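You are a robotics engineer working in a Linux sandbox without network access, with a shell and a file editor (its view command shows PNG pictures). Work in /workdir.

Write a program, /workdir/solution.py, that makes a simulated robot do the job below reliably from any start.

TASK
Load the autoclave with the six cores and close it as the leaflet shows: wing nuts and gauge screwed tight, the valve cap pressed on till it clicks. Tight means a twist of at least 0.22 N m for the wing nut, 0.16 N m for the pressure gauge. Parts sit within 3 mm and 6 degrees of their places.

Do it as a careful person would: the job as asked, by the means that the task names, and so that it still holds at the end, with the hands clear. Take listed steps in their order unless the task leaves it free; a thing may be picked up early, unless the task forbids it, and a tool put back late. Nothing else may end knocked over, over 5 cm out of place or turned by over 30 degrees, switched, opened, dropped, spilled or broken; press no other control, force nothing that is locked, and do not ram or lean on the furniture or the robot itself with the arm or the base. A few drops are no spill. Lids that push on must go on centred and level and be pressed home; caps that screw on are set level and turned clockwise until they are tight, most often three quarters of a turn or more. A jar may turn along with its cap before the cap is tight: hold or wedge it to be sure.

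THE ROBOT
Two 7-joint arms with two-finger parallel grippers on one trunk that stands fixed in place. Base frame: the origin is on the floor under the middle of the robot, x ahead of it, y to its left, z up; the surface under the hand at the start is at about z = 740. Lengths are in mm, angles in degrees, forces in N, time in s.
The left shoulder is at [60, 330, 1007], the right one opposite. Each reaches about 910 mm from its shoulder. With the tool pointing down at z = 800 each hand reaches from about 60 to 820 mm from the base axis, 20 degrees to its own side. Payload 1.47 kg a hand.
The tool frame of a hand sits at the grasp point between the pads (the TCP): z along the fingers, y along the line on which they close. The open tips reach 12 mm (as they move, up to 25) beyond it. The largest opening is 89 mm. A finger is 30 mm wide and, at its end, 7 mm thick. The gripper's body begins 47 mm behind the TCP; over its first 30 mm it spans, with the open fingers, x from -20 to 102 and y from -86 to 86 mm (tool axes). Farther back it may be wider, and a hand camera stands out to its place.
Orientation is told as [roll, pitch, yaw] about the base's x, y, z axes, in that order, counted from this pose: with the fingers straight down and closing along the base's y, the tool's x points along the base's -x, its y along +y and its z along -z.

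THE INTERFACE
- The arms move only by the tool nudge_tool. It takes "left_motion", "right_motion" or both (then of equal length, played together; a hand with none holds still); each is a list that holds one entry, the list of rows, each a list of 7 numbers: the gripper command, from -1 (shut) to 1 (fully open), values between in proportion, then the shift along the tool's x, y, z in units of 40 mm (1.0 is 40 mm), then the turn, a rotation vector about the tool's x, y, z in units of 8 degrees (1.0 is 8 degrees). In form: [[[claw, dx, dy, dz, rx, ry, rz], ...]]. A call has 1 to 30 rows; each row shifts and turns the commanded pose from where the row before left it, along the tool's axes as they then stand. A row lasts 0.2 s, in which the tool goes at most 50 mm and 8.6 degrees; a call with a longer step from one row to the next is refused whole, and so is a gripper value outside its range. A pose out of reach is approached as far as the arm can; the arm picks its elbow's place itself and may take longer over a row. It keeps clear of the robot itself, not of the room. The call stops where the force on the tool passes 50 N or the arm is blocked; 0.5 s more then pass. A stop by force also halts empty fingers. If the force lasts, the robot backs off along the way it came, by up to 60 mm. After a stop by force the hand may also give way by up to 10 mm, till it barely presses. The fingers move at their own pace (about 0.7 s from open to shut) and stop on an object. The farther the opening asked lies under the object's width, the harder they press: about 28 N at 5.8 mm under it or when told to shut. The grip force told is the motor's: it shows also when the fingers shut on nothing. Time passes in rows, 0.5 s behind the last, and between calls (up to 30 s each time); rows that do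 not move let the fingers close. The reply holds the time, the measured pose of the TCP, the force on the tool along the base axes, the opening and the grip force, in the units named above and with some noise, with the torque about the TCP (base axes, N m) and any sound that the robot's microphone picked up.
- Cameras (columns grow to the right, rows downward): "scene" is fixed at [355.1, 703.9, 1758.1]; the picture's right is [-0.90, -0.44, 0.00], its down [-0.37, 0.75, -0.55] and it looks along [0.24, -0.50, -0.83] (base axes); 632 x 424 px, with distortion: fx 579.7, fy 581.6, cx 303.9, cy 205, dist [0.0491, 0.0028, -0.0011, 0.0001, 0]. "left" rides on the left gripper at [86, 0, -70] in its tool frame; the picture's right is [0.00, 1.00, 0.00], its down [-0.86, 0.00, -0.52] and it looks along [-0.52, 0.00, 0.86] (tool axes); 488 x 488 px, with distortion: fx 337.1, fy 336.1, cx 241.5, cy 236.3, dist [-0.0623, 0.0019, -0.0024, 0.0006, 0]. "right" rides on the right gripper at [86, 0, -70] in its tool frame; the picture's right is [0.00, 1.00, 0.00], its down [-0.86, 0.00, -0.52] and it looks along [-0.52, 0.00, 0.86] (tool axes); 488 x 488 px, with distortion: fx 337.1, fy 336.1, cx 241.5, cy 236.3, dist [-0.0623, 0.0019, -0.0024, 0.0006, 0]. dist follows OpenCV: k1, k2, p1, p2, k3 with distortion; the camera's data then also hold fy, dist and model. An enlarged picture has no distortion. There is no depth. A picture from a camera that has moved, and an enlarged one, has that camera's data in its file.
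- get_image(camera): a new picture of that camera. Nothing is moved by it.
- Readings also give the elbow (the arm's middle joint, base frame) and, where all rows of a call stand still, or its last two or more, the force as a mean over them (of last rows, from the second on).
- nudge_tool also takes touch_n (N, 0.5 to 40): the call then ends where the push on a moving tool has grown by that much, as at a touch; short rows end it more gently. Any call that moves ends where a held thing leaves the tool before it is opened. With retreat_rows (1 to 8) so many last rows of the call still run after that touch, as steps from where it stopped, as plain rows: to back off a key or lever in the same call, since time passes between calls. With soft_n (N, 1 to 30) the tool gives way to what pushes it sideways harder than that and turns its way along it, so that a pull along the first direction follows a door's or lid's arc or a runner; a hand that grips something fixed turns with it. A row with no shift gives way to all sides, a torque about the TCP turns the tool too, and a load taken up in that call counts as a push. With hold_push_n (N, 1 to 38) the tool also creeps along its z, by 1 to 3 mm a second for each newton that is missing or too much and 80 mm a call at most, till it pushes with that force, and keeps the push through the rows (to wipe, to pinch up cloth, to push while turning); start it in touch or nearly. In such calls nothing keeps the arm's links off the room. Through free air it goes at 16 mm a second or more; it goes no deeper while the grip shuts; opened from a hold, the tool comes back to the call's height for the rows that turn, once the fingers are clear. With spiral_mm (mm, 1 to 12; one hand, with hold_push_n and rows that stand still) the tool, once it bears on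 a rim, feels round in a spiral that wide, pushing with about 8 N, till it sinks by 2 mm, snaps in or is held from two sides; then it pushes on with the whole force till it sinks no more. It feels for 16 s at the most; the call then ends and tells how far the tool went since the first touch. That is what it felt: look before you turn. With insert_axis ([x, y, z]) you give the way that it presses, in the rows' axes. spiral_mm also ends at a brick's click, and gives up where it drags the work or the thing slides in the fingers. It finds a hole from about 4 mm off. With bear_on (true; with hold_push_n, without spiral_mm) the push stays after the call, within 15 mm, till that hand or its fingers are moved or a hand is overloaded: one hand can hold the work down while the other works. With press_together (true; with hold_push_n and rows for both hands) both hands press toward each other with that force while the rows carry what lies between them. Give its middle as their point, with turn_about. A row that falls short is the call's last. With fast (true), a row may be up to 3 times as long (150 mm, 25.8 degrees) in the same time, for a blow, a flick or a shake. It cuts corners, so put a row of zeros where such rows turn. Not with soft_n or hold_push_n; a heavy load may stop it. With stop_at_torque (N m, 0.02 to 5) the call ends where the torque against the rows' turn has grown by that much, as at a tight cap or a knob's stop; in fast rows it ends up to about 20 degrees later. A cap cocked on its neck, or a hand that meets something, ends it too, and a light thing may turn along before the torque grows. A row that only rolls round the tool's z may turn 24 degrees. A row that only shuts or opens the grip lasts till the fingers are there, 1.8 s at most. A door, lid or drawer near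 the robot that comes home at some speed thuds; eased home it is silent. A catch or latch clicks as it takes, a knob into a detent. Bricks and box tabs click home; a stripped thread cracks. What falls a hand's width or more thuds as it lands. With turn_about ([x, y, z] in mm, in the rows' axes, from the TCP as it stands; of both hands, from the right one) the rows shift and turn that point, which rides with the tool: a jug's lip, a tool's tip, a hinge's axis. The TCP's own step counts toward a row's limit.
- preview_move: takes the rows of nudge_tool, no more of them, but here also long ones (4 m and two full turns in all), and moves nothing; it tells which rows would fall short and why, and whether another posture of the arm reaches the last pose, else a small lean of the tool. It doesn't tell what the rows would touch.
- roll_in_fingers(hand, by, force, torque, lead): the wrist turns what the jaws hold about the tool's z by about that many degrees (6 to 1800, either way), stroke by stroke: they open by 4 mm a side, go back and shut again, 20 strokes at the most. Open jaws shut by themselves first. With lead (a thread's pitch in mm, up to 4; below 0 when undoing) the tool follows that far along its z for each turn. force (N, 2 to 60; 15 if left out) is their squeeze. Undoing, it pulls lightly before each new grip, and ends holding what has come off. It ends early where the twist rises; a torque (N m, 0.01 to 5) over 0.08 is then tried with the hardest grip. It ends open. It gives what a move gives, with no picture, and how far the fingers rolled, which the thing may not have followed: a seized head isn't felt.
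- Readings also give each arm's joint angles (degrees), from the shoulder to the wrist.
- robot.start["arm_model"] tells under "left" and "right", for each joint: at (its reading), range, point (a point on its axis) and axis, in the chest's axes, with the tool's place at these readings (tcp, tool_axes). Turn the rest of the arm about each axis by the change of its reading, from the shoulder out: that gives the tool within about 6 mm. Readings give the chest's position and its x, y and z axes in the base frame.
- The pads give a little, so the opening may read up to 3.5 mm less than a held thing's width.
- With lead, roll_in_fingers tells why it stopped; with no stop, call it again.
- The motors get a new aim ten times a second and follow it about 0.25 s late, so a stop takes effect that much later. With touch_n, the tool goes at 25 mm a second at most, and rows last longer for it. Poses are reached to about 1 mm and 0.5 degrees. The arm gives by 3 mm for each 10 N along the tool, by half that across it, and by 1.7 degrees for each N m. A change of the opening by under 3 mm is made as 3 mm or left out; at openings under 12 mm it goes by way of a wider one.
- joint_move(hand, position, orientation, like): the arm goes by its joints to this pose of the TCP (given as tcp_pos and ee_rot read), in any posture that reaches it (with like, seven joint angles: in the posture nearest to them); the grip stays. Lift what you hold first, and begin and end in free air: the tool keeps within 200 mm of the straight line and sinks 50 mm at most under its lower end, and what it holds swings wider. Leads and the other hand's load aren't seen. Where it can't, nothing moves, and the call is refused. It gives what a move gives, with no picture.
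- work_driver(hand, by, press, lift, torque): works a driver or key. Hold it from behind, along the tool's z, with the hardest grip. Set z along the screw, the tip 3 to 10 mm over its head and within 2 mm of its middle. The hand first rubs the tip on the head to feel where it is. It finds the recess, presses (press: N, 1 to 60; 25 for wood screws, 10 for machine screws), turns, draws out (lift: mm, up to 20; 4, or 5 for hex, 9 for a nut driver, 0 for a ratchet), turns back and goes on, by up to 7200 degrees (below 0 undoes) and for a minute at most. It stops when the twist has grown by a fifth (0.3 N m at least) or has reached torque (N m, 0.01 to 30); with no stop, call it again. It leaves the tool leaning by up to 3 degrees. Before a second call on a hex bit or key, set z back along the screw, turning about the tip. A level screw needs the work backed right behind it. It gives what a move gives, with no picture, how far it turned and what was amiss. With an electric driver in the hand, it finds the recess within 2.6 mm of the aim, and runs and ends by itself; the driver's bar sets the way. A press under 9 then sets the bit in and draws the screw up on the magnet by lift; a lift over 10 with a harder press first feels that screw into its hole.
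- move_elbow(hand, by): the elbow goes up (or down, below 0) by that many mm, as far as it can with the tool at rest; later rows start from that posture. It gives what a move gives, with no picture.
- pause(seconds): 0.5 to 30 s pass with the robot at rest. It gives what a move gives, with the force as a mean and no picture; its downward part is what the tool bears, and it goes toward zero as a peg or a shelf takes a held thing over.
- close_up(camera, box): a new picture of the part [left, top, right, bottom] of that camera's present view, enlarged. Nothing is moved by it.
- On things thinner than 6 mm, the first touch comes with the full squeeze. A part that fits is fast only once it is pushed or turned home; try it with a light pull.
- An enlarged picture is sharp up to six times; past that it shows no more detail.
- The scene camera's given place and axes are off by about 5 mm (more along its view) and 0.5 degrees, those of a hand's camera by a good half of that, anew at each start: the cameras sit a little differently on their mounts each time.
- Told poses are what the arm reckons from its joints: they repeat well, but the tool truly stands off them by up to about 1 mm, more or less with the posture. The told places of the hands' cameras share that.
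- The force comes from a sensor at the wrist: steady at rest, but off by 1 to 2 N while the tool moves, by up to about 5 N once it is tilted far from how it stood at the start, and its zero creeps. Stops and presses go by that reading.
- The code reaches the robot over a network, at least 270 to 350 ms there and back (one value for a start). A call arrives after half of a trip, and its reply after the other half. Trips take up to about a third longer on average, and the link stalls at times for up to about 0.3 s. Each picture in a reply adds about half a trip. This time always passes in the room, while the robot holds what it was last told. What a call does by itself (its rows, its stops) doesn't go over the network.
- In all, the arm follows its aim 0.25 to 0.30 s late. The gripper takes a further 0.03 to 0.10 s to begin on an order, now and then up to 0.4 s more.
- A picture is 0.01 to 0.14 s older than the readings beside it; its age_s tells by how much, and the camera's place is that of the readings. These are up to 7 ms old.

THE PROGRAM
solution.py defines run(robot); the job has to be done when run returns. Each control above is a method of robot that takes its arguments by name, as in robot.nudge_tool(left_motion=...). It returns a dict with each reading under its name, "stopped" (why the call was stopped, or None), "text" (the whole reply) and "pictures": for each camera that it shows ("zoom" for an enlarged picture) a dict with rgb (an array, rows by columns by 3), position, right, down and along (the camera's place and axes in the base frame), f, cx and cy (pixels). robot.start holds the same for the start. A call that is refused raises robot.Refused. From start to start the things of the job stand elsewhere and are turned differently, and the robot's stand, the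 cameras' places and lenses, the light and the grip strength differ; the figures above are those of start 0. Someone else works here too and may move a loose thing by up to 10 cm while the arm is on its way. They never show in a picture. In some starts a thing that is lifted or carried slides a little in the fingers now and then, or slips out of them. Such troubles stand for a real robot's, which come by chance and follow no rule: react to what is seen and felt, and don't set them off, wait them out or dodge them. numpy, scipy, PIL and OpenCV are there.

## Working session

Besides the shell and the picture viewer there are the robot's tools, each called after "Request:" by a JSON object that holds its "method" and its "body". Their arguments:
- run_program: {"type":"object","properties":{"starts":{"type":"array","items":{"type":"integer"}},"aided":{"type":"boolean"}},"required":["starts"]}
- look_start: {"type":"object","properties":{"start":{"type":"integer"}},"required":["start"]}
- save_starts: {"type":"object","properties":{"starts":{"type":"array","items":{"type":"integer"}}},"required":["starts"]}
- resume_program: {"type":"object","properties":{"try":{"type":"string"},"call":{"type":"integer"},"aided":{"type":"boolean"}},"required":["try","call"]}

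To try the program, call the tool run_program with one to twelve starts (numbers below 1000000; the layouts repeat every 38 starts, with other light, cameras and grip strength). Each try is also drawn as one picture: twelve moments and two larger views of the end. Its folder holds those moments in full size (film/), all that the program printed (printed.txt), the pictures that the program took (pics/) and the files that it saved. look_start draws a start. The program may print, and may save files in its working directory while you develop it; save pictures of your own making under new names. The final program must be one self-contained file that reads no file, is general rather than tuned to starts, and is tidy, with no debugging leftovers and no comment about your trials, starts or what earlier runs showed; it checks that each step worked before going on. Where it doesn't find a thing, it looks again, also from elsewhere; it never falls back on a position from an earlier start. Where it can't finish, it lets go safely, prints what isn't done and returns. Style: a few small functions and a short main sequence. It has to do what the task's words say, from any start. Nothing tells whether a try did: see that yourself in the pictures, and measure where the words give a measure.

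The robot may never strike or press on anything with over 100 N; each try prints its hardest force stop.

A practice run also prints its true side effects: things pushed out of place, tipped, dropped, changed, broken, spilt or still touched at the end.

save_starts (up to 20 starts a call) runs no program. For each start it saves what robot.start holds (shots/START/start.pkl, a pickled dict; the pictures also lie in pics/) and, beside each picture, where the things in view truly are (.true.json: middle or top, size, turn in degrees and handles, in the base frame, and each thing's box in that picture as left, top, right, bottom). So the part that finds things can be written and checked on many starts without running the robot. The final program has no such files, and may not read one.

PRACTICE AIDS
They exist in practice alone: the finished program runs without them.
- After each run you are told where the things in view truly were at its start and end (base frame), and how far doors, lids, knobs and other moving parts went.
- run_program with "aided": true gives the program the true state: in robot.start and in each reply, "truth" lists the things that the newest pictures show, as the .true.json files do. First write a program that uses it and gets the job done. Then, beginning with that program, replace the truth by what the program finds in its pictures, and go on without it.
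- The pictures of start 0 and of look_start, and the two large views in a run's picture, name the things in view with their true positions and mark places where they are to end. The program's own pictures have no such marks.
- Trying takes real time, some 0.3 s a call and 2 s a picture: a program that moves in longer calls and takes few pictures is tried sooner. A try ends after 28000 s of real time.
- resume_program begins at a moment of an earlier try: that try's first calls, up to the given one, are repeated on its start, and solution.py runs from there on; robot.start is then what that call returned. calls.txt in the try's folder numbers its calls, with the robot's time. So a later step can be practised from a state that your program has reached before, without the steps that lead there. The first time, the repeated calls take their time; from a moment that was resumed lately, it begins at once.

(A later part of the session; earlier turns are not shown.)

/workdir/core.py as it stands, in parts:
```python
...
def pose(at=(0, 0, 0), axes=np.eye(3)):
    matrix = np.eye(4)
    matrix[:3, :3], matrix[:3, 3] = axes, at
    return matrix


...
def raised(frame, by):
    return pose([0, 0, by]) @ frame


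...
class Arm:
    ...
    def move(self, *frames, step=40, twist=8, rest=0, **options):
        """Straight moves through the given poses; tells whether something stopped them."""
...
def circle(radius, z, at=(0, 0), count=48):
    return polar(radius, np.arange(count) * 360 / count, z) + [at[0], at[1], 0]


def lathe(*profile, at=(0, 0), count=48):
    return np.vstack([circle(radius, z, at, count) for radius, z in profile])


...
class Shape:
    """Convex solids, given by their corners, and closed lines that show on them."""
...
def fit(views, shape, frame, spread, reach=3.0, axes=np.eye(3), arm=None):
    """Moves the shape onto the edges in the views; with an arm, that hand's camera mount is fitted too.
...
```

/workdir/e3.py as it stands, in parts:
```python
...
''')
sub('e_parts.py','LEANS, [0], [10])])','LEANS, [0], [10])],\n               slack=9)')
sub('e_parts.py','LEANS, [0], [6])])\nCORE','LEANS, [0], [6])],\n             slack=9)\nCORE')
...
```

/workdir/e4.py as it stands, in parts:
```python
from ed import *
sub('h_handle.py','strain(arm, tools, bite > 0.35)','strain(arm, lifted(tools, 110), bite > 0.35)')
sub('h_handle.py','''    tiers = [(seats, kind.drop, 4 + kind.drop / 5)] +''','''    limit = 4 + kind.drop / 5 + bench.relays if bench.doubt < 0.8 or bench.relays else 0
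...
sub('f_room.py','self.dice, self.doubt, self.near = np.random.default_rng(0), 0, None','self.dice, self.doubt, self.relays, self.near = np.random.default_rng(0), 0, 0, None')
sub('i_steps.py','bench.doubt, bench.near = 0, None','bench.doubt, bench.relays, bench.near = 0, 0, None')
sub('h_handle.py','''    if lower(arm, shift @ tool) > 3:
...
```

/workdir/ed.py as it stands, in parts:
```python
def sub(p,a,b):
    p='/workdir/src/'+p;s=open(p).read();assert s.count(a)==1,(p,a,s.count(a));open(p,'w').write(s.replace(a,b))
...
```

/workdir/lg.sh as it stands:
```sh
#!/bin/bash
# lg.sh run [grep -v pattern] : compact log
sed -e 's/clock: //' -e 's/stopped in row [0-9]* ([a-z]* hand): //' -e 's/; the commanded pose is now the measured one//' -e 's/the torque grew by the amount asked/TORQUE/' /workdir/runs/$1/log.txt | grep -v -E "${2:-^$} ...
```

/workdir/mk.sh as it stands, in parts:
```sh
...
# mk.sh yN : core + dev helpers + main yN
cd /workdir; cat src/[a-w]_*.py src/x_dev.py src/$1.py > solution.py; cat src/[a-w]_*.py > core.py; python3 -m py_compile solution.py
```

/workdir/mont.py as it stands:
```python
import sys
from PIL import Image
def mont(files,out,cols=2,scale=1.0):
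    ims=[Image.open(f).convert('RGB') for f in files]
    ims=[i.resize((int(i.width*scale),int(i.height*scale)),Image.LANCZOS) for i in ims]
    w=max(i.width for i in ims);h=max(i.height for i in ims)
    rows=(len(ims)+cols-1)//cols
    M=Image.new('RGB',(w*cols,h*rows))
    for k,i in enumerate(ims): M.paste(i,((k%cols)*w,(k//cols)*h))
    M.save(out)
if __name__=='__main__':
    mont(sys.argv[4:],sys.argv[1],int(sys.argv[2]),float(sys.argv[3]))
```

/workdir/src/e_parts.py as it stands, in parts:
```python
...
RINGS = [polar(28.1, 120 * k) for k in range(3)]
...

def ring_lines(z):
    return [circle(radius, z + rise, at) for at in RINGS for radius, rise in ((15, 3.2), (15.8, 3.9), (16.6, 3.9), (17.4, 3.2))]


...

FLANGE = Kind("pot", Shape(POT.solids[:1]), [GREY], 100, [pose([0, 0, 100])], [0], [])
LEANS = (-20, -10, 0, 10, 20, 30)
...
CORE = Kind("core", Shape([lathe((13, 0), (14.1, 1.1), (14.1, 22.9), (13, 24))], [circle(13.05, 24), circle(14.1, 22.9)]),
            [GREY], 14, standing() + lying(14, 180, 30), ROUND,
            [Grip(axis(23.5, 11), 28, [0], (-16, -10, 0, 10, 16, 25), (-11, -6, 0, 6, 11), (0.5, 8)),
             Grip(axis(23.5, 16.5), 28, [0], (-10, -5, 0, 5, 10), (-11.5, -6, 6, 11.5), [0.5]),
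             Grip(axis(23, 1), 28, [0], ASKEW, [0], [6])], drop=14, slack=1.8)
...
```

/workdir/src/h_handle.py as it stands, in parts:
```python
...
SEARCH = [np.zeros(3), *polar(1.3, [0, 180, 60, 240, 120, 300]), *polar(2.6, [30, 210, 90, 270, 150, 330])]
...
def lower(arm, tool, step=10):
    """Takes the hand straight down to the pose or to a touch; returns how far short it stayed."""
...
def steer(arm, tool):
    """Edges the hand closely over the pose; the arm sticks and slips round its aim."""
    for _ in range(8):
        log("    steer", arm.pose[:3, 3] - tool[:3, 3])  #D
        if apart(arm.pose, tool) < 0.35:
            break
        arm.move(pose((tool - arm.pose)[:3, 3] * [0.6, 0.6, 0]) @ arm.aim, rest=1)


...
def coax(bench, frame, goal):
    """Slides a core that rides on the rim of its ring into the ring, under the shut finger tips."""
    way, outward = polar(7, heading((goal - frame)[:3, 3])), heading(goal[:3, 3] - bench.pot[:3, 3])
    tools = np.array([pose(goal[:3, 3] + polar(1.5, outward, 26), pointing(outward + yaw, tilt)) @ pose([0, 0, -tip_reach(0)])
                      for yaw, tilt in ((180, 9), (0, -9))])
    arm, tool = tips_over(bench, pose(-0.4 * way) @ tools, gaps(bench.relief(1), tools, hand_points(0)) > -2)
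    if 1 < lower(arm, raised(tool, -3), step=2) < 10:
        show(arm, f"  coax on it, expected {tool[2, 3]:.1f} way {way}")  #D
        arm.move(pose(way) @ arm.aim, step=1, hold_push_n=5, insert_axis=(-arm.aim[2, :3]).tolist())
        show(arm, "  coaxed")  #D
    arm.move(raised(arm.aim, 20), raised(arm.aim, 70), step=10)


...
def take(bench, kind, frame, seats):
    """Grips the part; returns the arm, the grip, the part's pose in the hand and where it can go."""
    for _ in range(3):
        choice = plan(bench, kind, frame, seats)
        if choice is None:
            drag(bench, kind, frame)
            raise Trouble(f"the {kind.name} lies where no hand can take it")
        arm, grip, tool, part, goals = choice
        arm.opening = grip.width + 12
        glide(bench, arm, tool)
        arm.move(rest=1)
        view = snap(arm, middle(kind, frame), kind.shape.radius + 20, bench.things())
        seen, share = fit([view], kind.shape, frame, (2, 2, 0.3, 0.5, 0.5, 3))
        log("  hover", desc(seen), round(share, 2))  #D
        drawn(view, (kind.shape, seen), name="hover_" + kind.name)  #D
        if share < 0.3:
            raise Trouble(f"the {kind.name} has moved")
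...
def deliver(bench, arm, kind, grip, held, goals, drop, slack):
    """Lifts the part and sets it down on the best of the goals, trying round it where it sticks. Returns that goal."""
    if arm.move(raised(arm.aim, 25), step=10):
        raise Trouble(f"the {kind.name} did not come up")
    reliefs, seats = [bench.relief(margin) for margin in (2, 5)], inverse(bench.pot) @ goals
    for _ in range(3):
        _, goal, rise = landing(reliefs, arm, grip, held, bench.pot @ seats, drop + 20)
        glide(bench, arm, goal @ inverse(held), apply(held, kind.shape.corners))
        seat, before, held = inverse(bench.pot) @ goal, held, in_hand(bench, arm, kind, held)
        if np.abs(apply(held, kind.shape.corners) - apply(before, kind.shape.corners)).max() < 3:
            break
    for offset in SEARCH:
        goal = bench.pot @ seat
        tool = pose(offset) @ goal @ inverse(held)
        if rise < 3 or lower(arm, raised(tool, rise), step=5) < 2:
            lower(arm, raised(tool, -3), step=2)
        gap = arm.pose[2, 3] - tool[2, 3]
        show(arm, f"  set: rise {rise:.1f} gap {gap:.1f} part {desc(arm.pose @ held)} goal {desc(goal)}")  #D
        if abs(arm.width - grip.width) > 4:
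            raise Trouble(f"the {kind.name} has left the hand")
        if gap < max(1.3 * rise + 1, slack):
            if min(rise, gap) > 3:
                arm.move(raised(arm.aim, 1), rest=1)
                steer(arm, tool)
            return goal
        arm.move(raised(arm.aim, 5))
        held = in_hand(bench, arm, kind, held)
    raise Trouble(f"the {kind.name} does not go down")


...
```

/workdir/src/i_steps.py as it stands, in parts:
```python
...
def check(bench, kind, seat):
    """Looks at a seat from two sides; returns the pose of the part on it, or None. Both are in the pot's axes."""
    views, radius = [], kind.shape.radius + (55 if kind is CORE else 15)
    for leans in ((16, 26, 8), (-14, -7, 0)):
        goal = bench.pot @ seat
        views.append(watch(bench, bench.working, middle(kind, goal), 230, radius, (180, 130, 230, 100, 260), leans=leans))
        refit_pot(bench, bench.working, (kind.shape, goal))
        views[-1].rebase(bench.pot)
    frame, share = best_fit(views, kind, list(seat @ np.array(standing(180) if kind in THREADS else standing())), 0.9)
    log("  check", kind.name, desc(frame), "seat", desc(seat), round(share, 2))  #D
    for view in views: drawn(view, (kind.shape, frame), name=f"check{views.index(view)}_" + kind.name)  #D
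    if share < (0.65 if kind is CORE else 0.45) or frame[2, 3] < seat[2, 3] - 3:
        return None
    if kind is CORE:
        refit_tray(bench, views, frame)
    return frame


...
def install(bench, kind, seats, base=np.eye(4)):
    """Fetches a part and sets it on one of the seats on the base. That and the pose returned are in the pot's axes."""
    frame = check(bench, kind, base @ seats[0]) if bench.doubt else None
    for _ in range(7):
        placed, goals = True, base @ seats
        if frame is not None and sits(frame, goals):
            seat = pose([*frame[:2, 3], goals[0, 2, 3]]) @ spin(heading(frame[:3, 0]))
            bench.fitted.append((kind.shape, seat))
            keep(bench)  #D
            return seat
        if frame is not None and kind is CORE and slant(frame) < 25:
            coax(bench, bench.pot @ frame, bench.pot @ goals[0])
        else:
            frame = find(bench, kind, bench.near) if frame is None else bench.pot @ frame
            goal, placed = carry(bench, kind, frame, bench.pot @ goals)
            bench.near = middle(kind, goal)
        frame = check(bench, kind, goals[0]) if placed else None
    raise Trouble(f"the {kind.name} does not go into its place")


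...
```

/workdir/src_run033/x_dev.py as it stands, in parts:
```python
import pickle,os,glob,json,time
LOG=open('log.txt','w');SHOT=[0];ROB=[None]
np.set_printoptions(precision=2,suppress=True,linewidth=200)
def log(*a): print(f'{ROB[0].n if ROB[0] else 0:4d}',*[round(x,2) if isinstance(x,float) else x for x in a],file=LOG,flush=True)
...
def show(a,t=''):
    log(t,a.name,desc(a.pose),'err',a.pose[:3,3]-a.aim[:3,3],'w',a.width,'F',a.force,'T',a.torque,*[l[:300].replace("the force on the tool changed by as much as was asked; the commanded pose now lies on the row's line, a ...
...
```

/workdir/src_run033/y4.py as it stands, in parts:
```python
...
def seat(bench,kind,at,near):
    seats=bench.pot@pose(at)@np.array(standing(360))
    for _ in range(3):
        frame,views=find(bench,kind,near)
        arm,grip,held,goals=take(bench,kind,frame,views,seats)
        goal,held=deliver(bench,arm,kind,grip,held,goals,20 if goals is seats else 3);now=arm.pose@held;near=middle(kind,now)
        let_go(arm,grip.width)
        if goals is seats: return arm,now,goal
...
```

```bash
cd /workdir; for s in 77 44; do ./lg.sh 037_start$s 'off|miss \[|firm|pot |hover|inspect|truth lower|steer|shut|fit|truth.*752|level|in hand|ELBOW' 170 | awk '$1>=90'; echo; done
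```

```text
 105   set: rise -3.0 gap -0.6 part [649.5 -40.9 759.6 sl0.1@-46 hx120.1] goal [649.2 -39.5 760.2 sl0.1@-164 hx120.2] left [647.9 -40.3 837.0 sl179.9@-106 hx-60.8] err [0
 117   check carrier [0.9 -1.8 -80.4 sl0.1@61 hx-0.3] seat [0.0 0.0 -80.0 sl0.0@0 hx0.0] 0.93
 123 plan core left cost 3.99 of 97 direct tool [679.9 95.2 781.8 sl170.0@-139 hx-138.6] in part [15.5 0.0 41.5 sl170.0@-180 hx-180.0]
 142   set: rise 11.5 gap 7.1 part [677.4 -42.7 771.1 sl0.4@-22 hx174.6] goal [677.5 -41.7 764.1 sl0.1@157 hx174.9] left [660.3 -41.3 812.7 sl170.3@-13 hx-5.0] err [0. 0.
 162   check core [28.5 -1.8 -76.8 sl0.0@57 hx0.8] seat [29.0 -2.0 -76.0 sl0.0@0 hx-0.3] 0.6
 173 plan core left cost 3.77 of 1 relay [675.0 -215.0 740.0 sl0.0@0 hx0.0] tool [772.5 -3.3 767.7 sl125.0@-88 hx-88.3] in part [15.0 0.0 27.9 sl125.0@-180 hx180.0]
 196   set: rise 3.0 gap 1.7 part [674.8 -215.4 741.8 sl0.1@138 hx-179.9] goal [675.0 -215.0 740.0 sl0.0@-157 hx180.0] left [657.7 -215.4 769.1 sl124.1@-6 hx12.5] err [0.
 208 plan core right cost 3.99 of 94 direct tool [661.7 -226.5 781.4 sl170.0@28 hx27.9] in part [15.5 0.0 41.5 sl170.0@-180 hx-180.0]
 222   set: rise 12.2 gap 23.7 part [677.7 -43.1 787.7 sl0.1@160 hx174.5] goal [677.9 -42.7 764.0 sl0.1@149 hx174.5] right [663.2 -40.7 829.0 sl170.1@-5 hx-5.6] err [0. 0
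 229   set: rise 12.2 gap 23.7 part [679.2 -43.1 787.8 sl0.3@108 hx174.5] goal [677.6 -43.0 764.2 sl0.1@149 hx174.4] right [664.7 -41.4 829.1 sl170.1@-4 hx-5.6] err [0. 0
 235   set: rise 12.2 gap 23.6 part [677.0 -42.8 787.6 sl0.2@-28 hx174.0] goal [677.8 -42.7 764.1 sl0.1@151 hx174.4] right [662.1 -41.6 828.9 sl170.4@-2 hx-6.2] err [0. 0
 242   set: rise 12.2 gap 23.6 part [678.1 -41.5 787.7 sl0.2@146 hx174.5] goal [677.7 -42.8 764.1 sl0.1@153 hx174.5] right [662.9 -40.1 828.9 sl170.1@-5 hx-5.6] err [0. 0
 249   set: rise 12.2 gap 23.5 part [677.1 -43.6 787.9 sl0.4@109 hx174.5] goal [677.7 -42.9 764.4 sl0.1@151 hx174.5] right [662.6 -41.7 829.2 sl170.1@-10 hx-5.5] err [0. 
 255   set: rise 12.2 gap 23.6 part [677.3 -41.8 787.9 sl0.4@155 hx174.5] goal [677.8 -42.9 764.2 sl0.1@151 hx174.4] right [662.0 -40.1 829.0 sl169.9@-7 hx-5.6] err [0. 0
 261   set: rise 12.2 gap 23.3 part [679.0 -44.0 787.7 sl0.4@-171 hx174.5] goal [677.7 -42.7 764.3 sl0.1@151 hx174.5] right [664.3 -42.5 828.9 sl169.9@-7 hx-5.6] err [0. 
 268   set: rise 12.2 gap 23.5 part [680.7 -41.7 787.7 sl0.3@63 hx174.5] goal [677.8 -42.8 764.3 sl0.1@156 hx174.4] right [666.3 -40.0 829.1 sl170.4@-6 hx-5.6] err [0. 0.
 276   set: rise 12.2 gap 23.4 part [677.3 -43.5 787.8 sl0.7@-178 hx174.5] goal [677.8 -42.7 764.2 sl0.1@155 hx174.5] right [662.1 -41.9 828.9 sl169.6@-6 hx-5.6] err [0. 
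 283   set: rise 12.2 gap 23.0 part [678.7 -39.3 787.5 sl0.5@179 hx174.4] goal [677.9 -42.9 764.5 sl0.1@156 hx174.5] right [663.8 -37.8 828.7 sl169.8@-5 hx-5.7] err [0. 0
 290   set: rise 12.2 gap 23.3 part [678.6 -45.3 787.8 sl0.7@121 hx174.4] goal [677.8 -42.8 764.4 sl0.1@158 hx174.5] right [663.6 -43.3 829.0 sl169.9@-8 hx-5.6] err [0. 0
 298   set: rise 12.2 gap 23.5 part [676.3 -41.1 788.0 sl0.4@146 hx174.3] goal [677.9 -42.8 764.5 sl0.1@165 hx174.4] right [661.1 -39.6 829.2 sl169.9@-5 hx-5.8] err [0. 0
 305   set: rise 12.2 gap 23.4 part [681.4 -43.8 787.8 sl0.4@-178 hx174.3] goal [677.8 -42.7 764.4 sl0.1@165 hx174.5] right [666.5 -42.1 829.0 sl169.9@-5 hx-5.8] err [0. 
 315 TROUBLE the core does not go down
 327   check core [30.5 -0.8 -75.5 sl0.2@-153 hx3.9] seat [29.0 -2.0 -76.0 sl0.0@0 hx-0.3] 0.8
 327   tray [0.9 -1.8 -80.0 sl0.0@0 hx-0.3] -> [1.6 -1.1 -80.0 sl0.1@-150 hx-0.2] 0.91 core in tray [28.84  0.42  4.45]
 335 plan core right cost 4.45 of 168 direct tool [464.3 158.0 782.7 sl175.0@28 hx27.9] in part [13.5 -0.0 42.7 sl175.0@-180 hx-180.0]
 356   set: rise 12.1 gap 5.0 part [637.5 -17.2 769.0 sl0.4@-149 hx-66.6] goal [637.0 -17.3 763.9 sl0.2@175 hx-66.4] right [641.5 -28.6 811.6 sl175.0@115 hx113.7] err [0.
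 377   check core [-13.3 28.2 -73.3 sl11.8@-78 hx0.8] seat [-12.3 23.2 -76.0 sl0.1@-150 hx-0.2] 0.93
 377   tray [1.6 -1.1 -80.0 sl0.1@-150 hx-0.2] -> [1.7 -1.0 -80.0 sl0.1@-117 hx-0.2] 0.91 core in tray [-15.08  29.18   6.66]
 381   coax on it, expected 813.8 way [ 1.41 -6.86  0.  ] right [637.0 -15.6 815.6 sl170.9@117 hx117.1] err [0. 0. 0.] w 0.0 F [-0.1  0.1  0.7] T [-0.02 -0.01 -0.01] 630.
 382   coaxed right [638.7 -21.4 814.6 sl170.8@116 hx116.8] err [ 0.29  1.06 -1.  ] w 0.0 F [-0.6  1.2  4.8] T [ 0.08  0.05 -0.01] 633.0
 391   check core [-13.2 27.6 -73.5 sl11.1@-77 hx-0.9] seat [-12.2 23.4 -76.0 sl0.1@-117 hx-0.2] 0.93
 391   tray [1.7 -1.0 -80.0 sl0.1@-117 hx-0.2] -> [1.7 -1.0 -80.0 sl0.1@-106 hx-0.2] 0.9 core in tray [-14.97  28.61   6.47]
 395   coax on it, expected 813.8 way [ 1.44 -6.85  0.  ] right [636.8 -14.7 815.8 sl170.9@119 hx117.1] err [0. 0. 0.] w 0.0 F [-0.1  0.2  0.8] T [-0.06  0.03  0.  ] 666.
 396   coaxed right [638.0 -21.5 814.6 sl170.7@118 hx117.2] err [-0.24  0.05 -1.2 ] w 0.0 F [0.  1.6 4.4] T [ 0.11  0.02 -0.02] 668.9
 405   check core [-13.1 27.3 -73.5 sl10.8@-77 hx1.2] seat [-12.3 23.4 -75.9 sl0.1@-106 hx-0.2] 0.92
 405   tray [1.7 -1.0 -80.0 sl0.1@-106 hx-0.2] -> [1.7 -1.1 -80.0 sl0.1@-101 hx-0.2] 0.92 core in tray [-14.92  28.41   6.39]
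 410   coax on it, expected 813.7 way [ 1.43 -6.85  0.  ] right [637.9 -16.3 815.5 sl170.9@117 hx117.0] err [0.22 0.52 4.79] w 0.0 F [-0.5 -0.5  3.1] T [ 0.02  0.01 -0.02
 411   coaxed right [639.5 -21.6 814.5 sl170.7@116 hx117.1] err [0.38 2.07 3.79] w 0.0 F [0.3 1.6 4. ] T [ 0.09  0.03 -0.03] 706.5
 420   check core [-13.8 26.2 -73.6 sl10.3@-78 hx-0.1] seat [-12.3 23.2 -75.9 sl0.1@-101 hx-0.2] 0.93
 420   tray [1.7 -1.1 -80.0 sl0.1@-101 hx-0.2] -> [1.2 -1.5 -80.0 sl0.1@-94 hx0.4] 0.91 core in tray [-14.75  27.9    6.31]
 425   coax on it, expected 813.6 way [ 1.39 -6.86  0.  ] right [637.1 -16.4 815.3 sl171.2@118 hx118.8] err [0. 0. 0.] w 0.0 F [-0.2 -0.1  0.9] T [-0.02 -0.02 -0.02] 741.
 426   coaxed right [637.2 -22.2 814.1 sl171.0@116 hx118.9] err [-1.29  1.06 -1.2 ] w 0.0 F [-0.6  1.8  5. ] T [ 0.07  0.01 -0.03] 744.0
 435   check core [-13.6 26.2 -73.6 sl10.2@-79 hx1.9] seat [-13.0 22.7 -75.9 sl0.1@-94 hx0.4] 0.94
 435   tray [1.2 -1.5 -80.0 sl0.1@-94 hx0.4] -> [1.3 -1.6 -80.0 sl0.1@-92 hx0.4] 0.91 core in tray [-14.66  27.83   6.26]
 440   coax on it, expected 814.0 way [ 1.25 -6.89  0.  ] right [637.9 -17.1 815.2 sl171.5@119 hx118.8] err [0.84 0.08 4.15] w 0.0 F [-0.6 -0.4  3.9] T [ 0.    0.01 -0.01
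 441   coaxed right [638.7 -23.2 814.1 sl171.3@118 hx118.9] err [0.4  0.87 3.05] w 0.0 F [-0.3  1.9  4.6] T [ 0.1   0.01 -0.02] 780.8
 451   check core [-14.7 25.2 -73.9 sl9.7@-79 hx-0.1] seat [-12.9 22.7 -75.9 sl0.1@-92 hx0.4] 0.93
 451   tray [1.3 -1.6 -80.0 sl0.1@-92 hx0.4] -> [0.6 -1.9 -80.0 sl0.1@-89 hx1.3] 0.91 core in tray [-14.73  27.43   5.97]
 456   coax on it, expected 813.9 way [ 1.64 -6.8   0.  ] right [637.1 -17.0 815.3 sl171.0@117 hx121.1] err [1.22 0.58 4.38] w 0.0 F [-0.8 -1.   4.7] T [ 0.04  0.   -0.01
 457   coaxed right [638.0 -21.4 814.6 sl170.9@116 hx121.2] err [0.48 2.99 3.68] w 0.0 F [-0.2  2.1  5.2] T [ 0.1  -0.05 -0.02] 820.1
 466   check core [-14.4 23.8 -74.6 sl6.5@-81 hx6.1] seat [-13.9 22.1 -75.9 sl0.1@-89 hx1.3] 0.94
 466   tray [0.6 -1.9 -80.0 sl0.1@-89 hx1.3] -> [0.6 -1.9 -80.0 sl0.1@-95 hx1.3] 0.9 core in tray [-14.36  26.1    5.33]
 466 TROUBLE the core does not go into its place
 477   check core [-14.3 23.8 -74.5 sl6.5@-80 hx2.2] seat [-14.0 22.1 -75.9 sl0.1@-95 hx1.3] 0.95
 477   tray [0.6 -1.9 -80.0 sl0.1@-95 hx1.3] -> [0.6 -2.0 -80.0 sl0.1@-94 hx1.3] 0.91 core in tray [-14.36  26.11   5.4 ]
 482   coax on it, expected 814.0 way [ 1.38 -6.86  0.  ] right [636.5 -16.9 814.9 sl171.1@119 hx121.8] err [0. 0. 0.] w 0.0 F [-0.2 -0.1  1.1] T [-0.01 -0.05 -0.02] 871.
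 483   coaxed right [638.6 -21.2 814.5 sl171.0@117 hx122.0] err [ 0.72  2.56 -0.4 ] w 0.0 F [0.6 1.3 4.5] T [ 0.05 -0.01 -0.01] 873.4
 492   check core [-13.9 22.5 -76.0 sl0.3@-115 hx5.4] seat [-14.0 22.0 -75.9 sl0.1@-94 hx1.3] 0.94
 492   tray [0.6 -2.0 -80.0 sl0.1@-94 hx1.3] -> [0.9 -1.8 -80.0 sl0.1@-91 hx1.1] 0.91 core in tray [-14.34  24.6    3.93]
 500 plan core left cost 4.48 of 168 direct tool [569.3 136.3 781.5 sl170.0@31 hx31.3] in part [15.5 0.0 41.5 sl170.0@-180 hx180.0]
 517   set: rise 12.0 gap 6.8 part [636.8 -67.1 770.8 sl0.8@-128 hx64.2] goal [636.6 -66.2 764.1 sl0.3@-145 hx64.3] left [641.3 -55.2 812.9 sl170.8@-107 hx-116.0] err [0.
 532   check core [-13.5 -27.5 -76.3 sl0.1@-112 hx2.6] seat [-12.7 -26.4 -76.0 sl0.1@-91 hx1.1] 0.93
 532   tray [0.9 -1.8 -80.0 sl0.1@-91 hx1.1] -> [0.7 -2.1 -80.0 sl0.0@5 hx1.1] 0.83 core in tray [-14.7  -25.13   3.69]

  98   set: rise -3.0 gap -0.3 part [598.0 -38.6 759.8 sl0.1@104 hx-119.7] goal [597.4 -38.8 760.2 sl0.1@-51 hx-119.7] left [598.6 -38.5 837.3 sl179.8@-93 hx60.7] err [0.
 111   check carrier [1.1 0.3 -80.3 sl0.1@34 hx-0.0] seat [0.0 0.0 -80.0 sl0.0@0 hx0.0] 0.92
 117 plan core left cost 4.04 of 168 direct tool [409.9 168.5 781.7 sl170.0@28 hx28.2] in part [15.5 0.0 41.5 sl170.0@-180 hx-180.0]
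 125 TROUBLE the jaws have missed the core
 136   check core [29.4 -0.3 -80.7 sl0.0@69 hx-0.6] seat [29.2 0.3 -76.0 sl0.0@0 hx-0.0] 0.55
 145 plan core left cost 4.06 of 168 direct tool [467.6 147.4 781.6 sl170.0@3 hx3.0] in part [15.5 0.0 41.5 sl170.0@180 hx180.0]
 164   set: rise 11.6 gap 4.9 part [627.0 -38.8 768.9 sl0.4@77 hx-177.9] goal [626.0 -38.7 763.9 sl0.1@-26 hx-177.7] left [612.8 -38.6 810.6 sl169.9@3 hx2.1] err [0. 0. 0
 185   check core [28.2 0.2 -76.1 sl0.1@-130 hx-2.5] seat [29.2 0.3 -76.0 sl0.0@0 hx-0.0] 0.8
 185   tray [1.1 0.3 -80.0 sl0.0@0 hx-0.0] -> [1.2 0.4 -80.0 sl0.0@154 hx-0.0] 0.88 core in tray [27.07 -0.17  3.91]
 194 plan core right cost 4.06 of 168 direct tool [502.8 191.3 781.6 sl170.0@32 hx32.1] in part [15.5 -0.0 41.5 sl170.0@180 hx-180.0]
 214   set: rise 11.9 gap 5.1 part [585.5 -15.4 769.4 sl0.2@-177 hx-66.0] goal [585.2 -15.4 764.3 sl0.1@-24 hx-65.9] right [591.7 -28.8 811.5 sl170.3@118 hx114.3] err [0.
 226 UNWIND [-95.4 -11.5 132.7 128.4 -62.5  22.9 117.2] (array([[ 40.06,   8.2 ,  -0.7 , 127.39, -71.34,  29.63, 121.81]]), array([15.26]))
 232   check core [-13.5 23.8 -76.0 sl0.1@67 hx-0.2] seat [-12.9 24.7 -76.0 sl0.0@154 hx-0.0] 0.88
 232   tray [1.2 0.4 -80.0 sl0.0@154 hx-0.0] -> [1.5 0.5 -80.0 sl0.1@-171 hx-0.1] 0.84 core in tray [-15.01  23.34   4.04]
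 243 plan core left cost 4.1 of 166 direct tool [423.4 270.6 781.8 sl170.0@33 hx32.7] in part [15.5 0.0 41.5 sl170.0@-180 hx-180.0]
 261   set: rise 12.0 gap 5.0 part [585.2 -63.1 769.2 sl0.1@-31 hx62.9] goal [584.9 -63.2 764.2 sl0.1@-139 hx63.2] left [592.9 -48.8 810.7 sl170.1@-115 hx-117.1] err [0. 
 281   check core [-13.8 -23.2 -76.2 sl0.1@-38 hx1.9] seat [-12.6 -23.9 -76.0 sl0.1@-171 hx-0.1] 0.9
 281   tray [1.5 0.5 -80.0 sl0.1@-171 hx-0.1] -> [1.1 0.4 -80.0 sl0.0@165 hx-0.1] 0.8 core in tray [-14.83 -23.6    3.81]
```

```bash
cd /workdir; ./lg.sh 037_start44 'firm|pot |inspect|steer|level|check' 260 | awk '$1>=112 && $1<=127'; ./lg.sh 037_start77 'firm|inspect' 260 | awk '$1>=140 && $1<=163'; rm -f v/a.png; python3 mont.py v/a.png 4 0.5 runs/037_start77/0162_check0* runs/037_start77/0162_check1* runs/037_start77/0327_check0* runs/037_start77/0327_check1* runs/037_start44/0136_check0* runs/037_start44/0136_check1* runs/037_start44/0185_check0* runs/037_start44/0185_check1*
```

```text
 117   fit [423.5 175.8 740.2 sl0.2@60 hx-1.8] 0.88
 117 plan core left cost 4.04 of 168 direct tool [409.9 168.5 781.7 sl170.0@28 hx28.2] in part [15.5 0.0 41.5 sl170.0@-180 hx-180.0]
 120   hover [423.2 175.7 740.0 sl0.1@-95 hx-1.9] 0.93
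 120     off [ 0.33  0.48 74.74]
 121     off [-0.27 -1.12 74.64]
 122     off end [ 0.23  0.28 74.84]
 124     miss [-0.87  0.48 -0.46]
 125   shut left [408.7 168.8 781.1 sl170.3@29 hx28.1] err [-0.87  0.48 -0.36] w 0.0 F [ 0.36  0.41 -0.16] T [-0.05  0.04 -0.01] 205.4
 125 TROUBLE the jaws have missed the core
 140     off [-0.34 -0.97 15.01]
 141     off end [ 0.16 -0.07 14.81]
 142     miss [ 0.26 -0.97 10.11]
 142   set: rise 11.5 gap 7.1 part [677.4 -42.7 771.1 sl0.4@-22 hx174.6] goal [677.5 -41.7 764.1 sl0.1@157 hx174.9] left [660.3 -41.3 812.7 sl170.3@-13 hx-5.0] err [0. 0. 0.] w 27.9 F [ 0.  -0.7  1.2] T [ 0.06 -0.01 -0.01] 244.9 TOUCH
 143     steer [-0.24 -3.07  8.01]
 144     steer [ 0.36 -1.67  8.71]
 145     steer [-0.24 -0.47  9.11]
 146     steer [-0.24 -0.47  9.01]
 147     steer [-0.34 -0.37  9.01]
 148     steer [-0.24 -0.37  9.01]
 149     steer [-0.24 -0.37  9.01]
 150     steer [-0.24 -0.37  9.01]
 158   pot [649.1 -39.3 840.2 sl0.1@151 hx0.1] 0.95
 162   pot [648.7 -39.5 840.1 sl0.1@151 hx0.2] 0.9
 162     level [28.5 -1.8 -76.8 sl0.0@57 hx0.8] 0.6 loose [0.61, 0.58, 0.61, 0.62, 0.6, 0.61, 0.63, 0.62, 0.65, 0.6, 0.59, 0.63]
 162   check core [28.5 -1.8 -76.8 sl0.0@57 hx0.8] seat [29.0 -2.0 -76.0 sl0.0@0 hx-0.3] 0.6
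```

View /workdir/v/a.png

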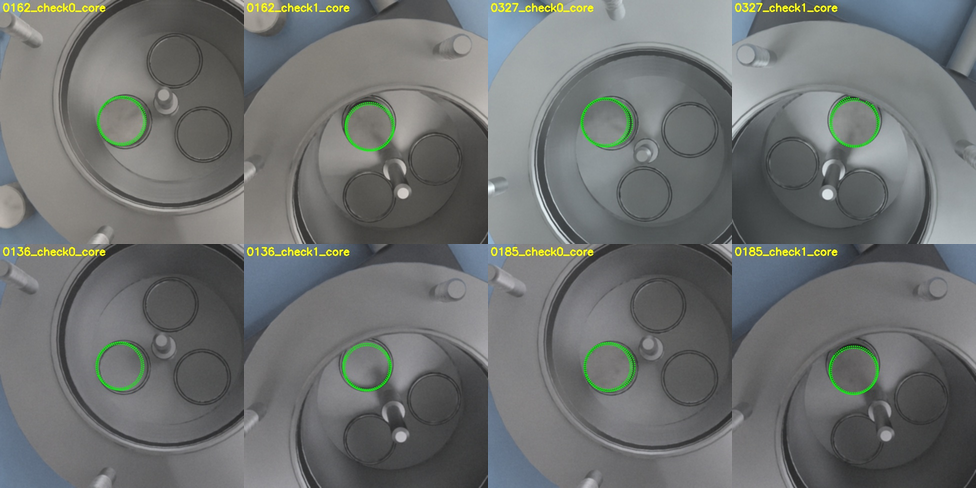

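```bash
cd /workdir; cat > e5.py <<'EOF'
from ed import *
sub('e_parts.py','''def ring_lines(z):
    return [circle(radius, z + rise, at) for at in RINGS for''','''def ring_lines(z, places=RINGS):
    return [circle(radius, z + rise, at) for at in places for''')
sub('e_parts.py','FLANGE = Kind','RING = Shape([lathe((17.4, 0), (17.4, 3.2))], ring_lines(0, [(0, 0)]))\n\nFLANGE = Kind')
sub('i_steps.py','''    if share < (0.65 if kind is CORE else 0.45) or frame[2, 3] < seat[2, 3] - 3:
        return None
''','''    empty = fit(views, RING, seat, (1, 1, 0.1, 0.1, 0.1, 0.1), 2)[1] - 0.1 if kind is CORE else 0
    log("    empty", empty)  #D
    if share < max(0.45, empty) or frame[2, 3] < seat[2, 3] - 3:
        return None
''')
sub('h_handle.py','''    if 1 < lower(arm, raised(tool, -3), step=2) < 10:
        show(arm, f"  coax on it, expected {tool[2, 3]:.1f} way {way}")  #D
        arm.move(pose(way) @ arm.aim, step=1, hold_push_n=5, insert_axis=(-arm.aim[2, :3]).tolist())
        show(arm, "  coaxed")  #D
    arm.move(raised(arm.aim, 20), raised(arm.aim, 70), step=10)
''','''    for _ in range(3):
        if 1 < lower(arm, raised(tool, -3), step=2) < 10:
            arm.move(pose(way) @ arm.aim, step=0.4, hold_push_n=5, insert_axis=(-arm.aim[2, :3]).tolist())
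            show(arm, "  coaxed")  #D
        arm.move(raised(arm.aim, 8), step=4)
    arm.move(raised(arm.aim, 70), step=10)
''')
sub('h_handle.py','for offset in SEARCH:','for offset in SEARCH[:3 if kind is CORE else None]:')
sub('h_handle.py','''                arm.move(raised(arm.aim, 1), rest=1)
                steer(arm, tool)''','''                arm.move(raised(arm.aim, 0.8), rest=1)
                steer(arm, raised(tool, gap + 1))''')
sub('h_handle.py','pose((tool - arm.pose)[:3, 3] * [0.6, 0.6, 0])','pose(0.6 * (tool - arm.pose)[:3, 3])')
sub('i_steps.py','''    frame = check(bench, kind, base @ seats[0]) if bench.doubt else None
''','''    if EMPTY and not bench.doubt and sum(s is kind.shape for s, _ in bench.fitted) in (0, 1, 3): log("EMPTY", check(bench, kind, base @ seats[0]) is None)  #D
    frame = check(bench, kind, base @ seats[0]) if bench.doubt else None
''')
sub('x_dev.py','LOG=open','EMPTY=True;LOG=open')
EOF
python3 e5.py; ./mk.sh y9
```

```text
(no output)
```

Request:
{"method": "run_program", "body": {"starts": [3,4]}}

```text
start 3: the program ran to its end; ended at 2313 s after 1189 calls; force stops 0; side effects: clave nut3 on the floor; picture: runs/038_start3/film.png
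truly, at the start (base frame, mm): lower carrier middle [746.0, 103.0, 779.0], turned -67.0 degrees; core shelf middle [510.0, 213.0, 754.0], turned -30.0 degrees; concrete core middle [405.0, 314.0, 752.0], turned 107.0 degrees; concrete core middle [523.0, 481.0, 752.0], turned 154.0 degrees; concrete core middle [403.0, 120.0, 752.0], turned -94.0 degrees; concrete core middle [653.0, 393.0, 752.0], turned -37.0 degrees; concrete core middle [535.0, 422.0, 752.0], turned -136.0 degrees; concrete core middle [472.0, 346.0, 752.0], turned -171.0 degrees; red seal middle [666.0, 253.0, 744.0], turned -171.0 degrees; autoclave lid middle [604.0, -215.0, 760.0], turned 178.0 degrees; thick washer middle [433.0, -194.0, 757.0], turned -100.0 degrees; thick washer middle [424.0, -243.0, 757.0], turned -100.0 degrees; thick washer middle [416.0, -292.0, 757.0], turned -100.0 degrees; thick washer middle [407.0, -341.0, 757.0], turned -100.0 degrees; wing nut middle [461.0, 86.0, 748.0], turned 38.0 degrees; wing nut middle [493.0, 31.0, 748.0], turned 131.0 degrees
truly, at the end (base frame, mm): lower carrier middle [598.0, 11.0, 799.0], turned 30.0 degrees; core shelf middle [598.0, 11.0, 808.0], turned 150.0 degrees; concrete core middle [626.0, 11.0, 810.0], turned 78.0 degrees; concrete core middle [584.0, 34.0, 810.0], turned 71.0 degrees; concrete core middle [585.0, -14.0, 776.0], turned 120.0 degrees; concrete core middle [626.0, 11.0, 776.0], turned -77.0 degrees; concrete core middle [585.0, 36.0, 776.0], turned -54.0 degrees; concrete core middle [584.0, -14.0, 810.0], turned 30.0 degrees; red seal middle [598.0, 9.0, 844.0], turned 101.0 degrees; autoclave lid middle [599.0, 10.0, 868.0], turned -90.0 degrees; thick washer middle [645.0, -36.0, 856.0], turned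 -81.0 degrees; thick washer middle [551.0, 57.0, 856.0], turned 15.0 degrees; thick washer middle [552.0, -36.0, 856.0], turned 135.0 degrees; wing nut middle [585.0, 342.0, 751.0], turned 140.0 degrees; wing nut middle [424.0, 50.0, 747.0], turned -127.0 degrees; wing nut middle [645.0, 57.0, 870.0], turned 91.0 degrees
LOST the wing nut does not go into its place

start 4: the program ran to its end; ended at 3781 s after 1853 calls; force stops 0; side effects: none; picture: runs/038_start4/film.png
truly, at the start (base frame, mm): lower carrier middle [734.0, 130.0, 779.0], turned 94.0 degrees; core shelf middle [437.0, -22.0, 754.0], turned -176.0 degrees; concrete core middle [631.0, 469.0, 752.0], turned 84.0 degrees; concrete core middle [517.0, 169.0, 752.0], turned -22.0 degrees; concrete core middle [570.0, 371.0, 752.0], turned -156.0 degrees; concrete core middle [461.0, 332.0, 752.0], turned -83.0 degrees; concrete core middle [398.0, 169.0, 752.0], turned -60.0 degrees; concrete core middle [733.0, 215.0, 752.0], turned -30.0 degrees; red seal middle [712.0, 323.0, 744.0], turned -100.0 degrees; autoclave lid middle [668.0, -238.0, 760.0], turned -86.0 degrees; thick washer middle [434.0, -145.0, 757.0], turned -92.0 degrees; thick washer middle [432.0, -194.0, 757.0], turned -92.0 degrees; thick washer middle [430.0, -244.0, 757.0], turned -92.0 degrees; thick washer middle [428.0, -294.0, 757.0], turned -92.0 degrees; wing nut middle [625.0, -113.0, 748.0], turned 47.0 degrees; wing nut middle [501.0, -375.0, 748.0], turned 129.0 degrees
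truly, at the end (base frame, mm): lower carrier middle [600.0, 9.0, 799.0], turned 30.0 degrees; core shelf middle [600.0, 9.0, 808.0], turned 29.0 degrees; concrete core middle [587.0, 33.0, 810.0], turned -5.0 degrees; concrete core middle [628.0, 8.0, 776.0], turned -29.0 degrees; concrete core middle [628.0, 8.0, 810.0], turned 163.0 degrees; concrete core middle [585.0, -16.0, 810.0], turned 130.0 degrees; concrete core middle [586.0, 32.0, 776.0], turned -57.0 degrees; concrete core middle [585.0, -16.0, 776.0], turned -177.0 degrees; red seal middle [597.0, 10.0, 844.0], turned -57.0 degrees; autoclave lid middle [599.0, 11.0, 868.0], turned -90.0 degrees; thick washer middle [645.0, 56.0, 856.0], turned 163.0 degrees; thick washer middle [551.0, 56.0, 856.0], turned 90.0 degrees; thick washer middle [551.0, -36.0, 856.0], turned -30.0 degrees; thick washer middle [644.0, -37.0, 856.0], turned -22.0 degrees; wing nut middle [645.0, 57.0, 870.0], turned -95.0 degrees; wing nut middle [551.0, 57.0, 870.0], turned -97.0 degrees
LOST the wing nut does not go into its place
```

```bash
cd /workdir; cat > ck.sh <<'EOF'
#!/bin/bash
# ck.sh run : checks, troubles, sets in short
grep -E "check |empty|EMPTY|TROUBLE|set: |LOST|!!|screwed|BLOCKED|drag |relay|refused|UNWIND" /workdir/runs/$1/log.txt | sed -E -e 's/ part \[.*//' -e 's/ seat \[[^]]*\]//' -e 's/ tool \[.*//' -e 's/sl([0-9.]+)@-?[0-9]+/sl\1/' | awk '{ if ($2=="empty") {printf " e%s",$3} else if ($2=="EMPTY") {printf " EMPTY=%s",$3} else if ($2=="set:") {if (last!="set") printf "\n%s set",$1; printf " %s/%s",$4,$6} else {$1=$1; printf "\n%s",substr($0,1,150)}; last=($2=="set:")?"set":"" }'; echo
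EOF
chmod +x ck.sh; ./ck.sh 038_start3 | head -120
```

```text
83 check carrier [0.7 -0.2 -77.3 sl0.2 hx2.1] 0.25 e0 EMPTY=True
104 set -3.0/-0.1
117 check carrier [0.2 1.7 -80.5 sl0.0 hx0.4] 0.94 e0
126 check core [28.0 1.4 -78.9 sl0.0 hx-4.9] 0.61 e0.89 EMPTY=True
151 set 12.9/7.4
171 check core [28.0 1.5 -76.1 sl0.0 hx6.0] 0.88 e0.64
179 check core [-14.1 25.7 -85.4 sl0.1 hx-0.3] 0.56 e0.85 EMPTY=True
203 set 14.4/5.0
224 check core [-13.3 26.4 -76.1 sl0.0 hx5.6] 0.89 e0.49
247 set 12.1/7.3
260 check core [-13.2 -23.5 -76.2 sl0.1 hx3.8] 0.91 e0.52
268 check shelf [0.1 1.8 -79.6 sl0.1 hx0.3] 0.84 e0 EMPTY=True
293 set -3.0/0.3
305 check shelf [0.2 1.7 -45.5 sl0.2 hx-0.6] 0.93 e0
313 check core [28.2 0.8 -52.7 sl0.0 hx1.1] 0.56 e0.79 EMPTY=True
334 set -3.0/0.5
347 check core [28.8 2.2 -42.1 sl0.1 hx0.4] 0.82 e0.45
370 set 7.0/3.9
387 check core [-12.9 25.1 -41.8 sl0.1 hx5.7] 0.78 e0.42
409 set -2.2/1.6
422 check core [-14.6 -23.9 -42.0 sl0.0 hx-0.5] 0.78 e0.39
430 check seal [-1.0 1.2 -6.3 sl17.9 hx-0.3] 0.36 e0 EMPTY=True
453 set 3.2/3.3
468 check seal [0.1 -1.1 0.7 sl0.3 hx4.3] 0.83 e0
476 check lid [-1.2 -0.8 -5.3 sl0.3 hx-82.9] 0.45 e0 EMPTY=True
497 set -3.0/-0.7
510 check lid [0.6 0.0 7.3 sl0.4 hx-89.8] 0.8 e0
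518 check washer [46.8 46.9 14.1 sl18.7 hx0.5] 0.54 e0 EMPTY=False
542 set 6.1/17.7 6.1/18.3 6.1/5.3
571 check washer [46.6 47.2 13.7 sl0.0 hx1.7] 0.87 e0
579 check washer [-46.6 46.8 10.6 sl0.2 hx-2.7] 0.48 e0 EMPTY=True
607 set 5.6/5.4
622 check washer [-47.5 46.6 14.5 sl0.1 hx-5.2] 0.83 e0
647 set 5.3/4.6
661 check washer [-46.4 -46.5 14.4 sl0.1 hx-5.0] 0.73 e0
662 UNWIND [ 147.9 -14.5 -112.4 111.3 -19.3 47.2 13.1] (array([[ 30.84, 6.02, -0. , 111.85, -0.12, 45.12, 0.04]]), array([46.24]))
673 check washer [47.2 -47.2 12.4 sl0.2 hx6.2] 0.41 e0 EMPTY=True
700 set 5.4/5.2
713 check washer [46.6 -46.5 14.0 sl0.1 hx1.5] 0.9 e0
721 check wing nut [48.2 45.0 23.3 sl0.6 hx151.5] 0.43 e0 EMPTY=True
727 plan wing nut right cost 0.0 of 116 relay [510.0 175.0 748.0 sl90.0 hx-149.0]
744 set -3.0/-0.2
756 plan wing nut left cost 0.15 of 30 relay [510.0 175.0 748.0 sl90.0 hx-149.0]
765 !! stopped in row 6 (left hand): the held thing left the tool; the commanded pose is now the measured one
765 BLOCKED [ 22.6 7.4 -3.8 126.7 1.4 46.2 -91.6] left [499.6 178.6 860.9 sl179.5 hx-109.3] err [0. 0. 0.] w 0.0 F [-0.1 0.1 -0.3] T [ 0.04 -0.04 0. ]
766 TROUBLE the hand's move was cut short
777 check wing nut [46.6 44.1 26.6 sl0.2 hx54.5] 0.34 e0
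802 set -3.0/5.7 -3.0/6.6 -3.0/0.5
829 check wing nut [46.4 46.8 26.1 sl0.1 hx31.2] 0.94 e0
868 screwed wing nut False [46.4 46.8 19.2 sl0.0 hx91.2] to go 60
877 check wing nut [-45.4 45.4 29.1 sl0.2 hx36.1] 0.39 e0 EMPTY=True
885 drag wing nut 6.74 right [384.9 -297.5 784.0 sl135.0 hx-0.0] [-13.02 -73.86 0. ]
890 !! heard: thud, thud
890 TROUBLE the wing nut lies where no hand can take it
901 check wing nut [-45.1 47.0 23.0 sl0.2 hx67.3] 0.35 e0
916 drag wing nut 5.31 left [493.0 27.2 784.4 sl155.0 hx-160.0] [-57.45 48.21 0. ]
922 TROUBLE the wing nut lies where no hand can take it
933 check wing nut [-45.5 47.3 24.6 sl0.2 hx61.0] 0.38 e0
940 UNWIND [-77.4 -13.5 120.7 134.8 -35.7 27. 91.8] (array([[ 44.96, 7.44, -0.52, 132.91, -52.04, 34.54, 102.74]]), array([25.07]))
945 drag wing nut 3.81 right [484.7 38.8 779.4 sl180.0 hx140.0] [-57.45 -48.21 0. ]
953 TROUBLE the wing nut lies where no hand can take it
964 check wing nut [-50.1 45.9 24.9 sl0.1 hx18.1] 0.31 e0
976 drag wing nut 3.86 left [482.9 28.4 779.7 sl180.0 hx-160.0] [-57.45 48.21 0. ]
982 TROUBLE the wing nut lies where no hand can take it
993 check wing nut [-45.8 44.7 28.2 sl0.3 hx78.3] 0.37 e0
1000 plan wing nut right cost 0.21 of 32 relay [435.0 55.0 748.0 sl90.0 hx-166.2]
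1018 set -3.0/-0.7
1030 plan wing nut left cost 0.43 of 36 relay [435.0 25.0 748.0 sl90.0 hx-169.1]
1045 set -1.4/-0.9
1055 plan wing nut left cost 0.5 of 30 relay [435.0 40.0 748.0 sl90.0 hx-167.7]
1069 set -2.5/-0.4
1080 plan wing nut left cost 0.59 of 23 relay [435.0 40.0 748.0 sl90.0 hx-167.7]
1096 set -3.0/-0.5
1107 plan wing nut left cost 0.79 of 28 relay [435.0 40.0 748.0 sl90.0 hx-167.7]
1125 set -2.6/0.2
1135 plan wing nut left cost 0.6 of 27 relay [435.0 25.0 748.0 sl90.0 hx-169.1]
1153 set -3.0/-0.5
1163 plan wing nut left cost 0.63 of 27 relay [435.0 40.0 748.0 sl90.0 hx-167.7]
1179 set -0.3/-0.5
1183 TROUBLE the wing nut does not go into its place
1187 LOST the wing nut does not go into its place
```

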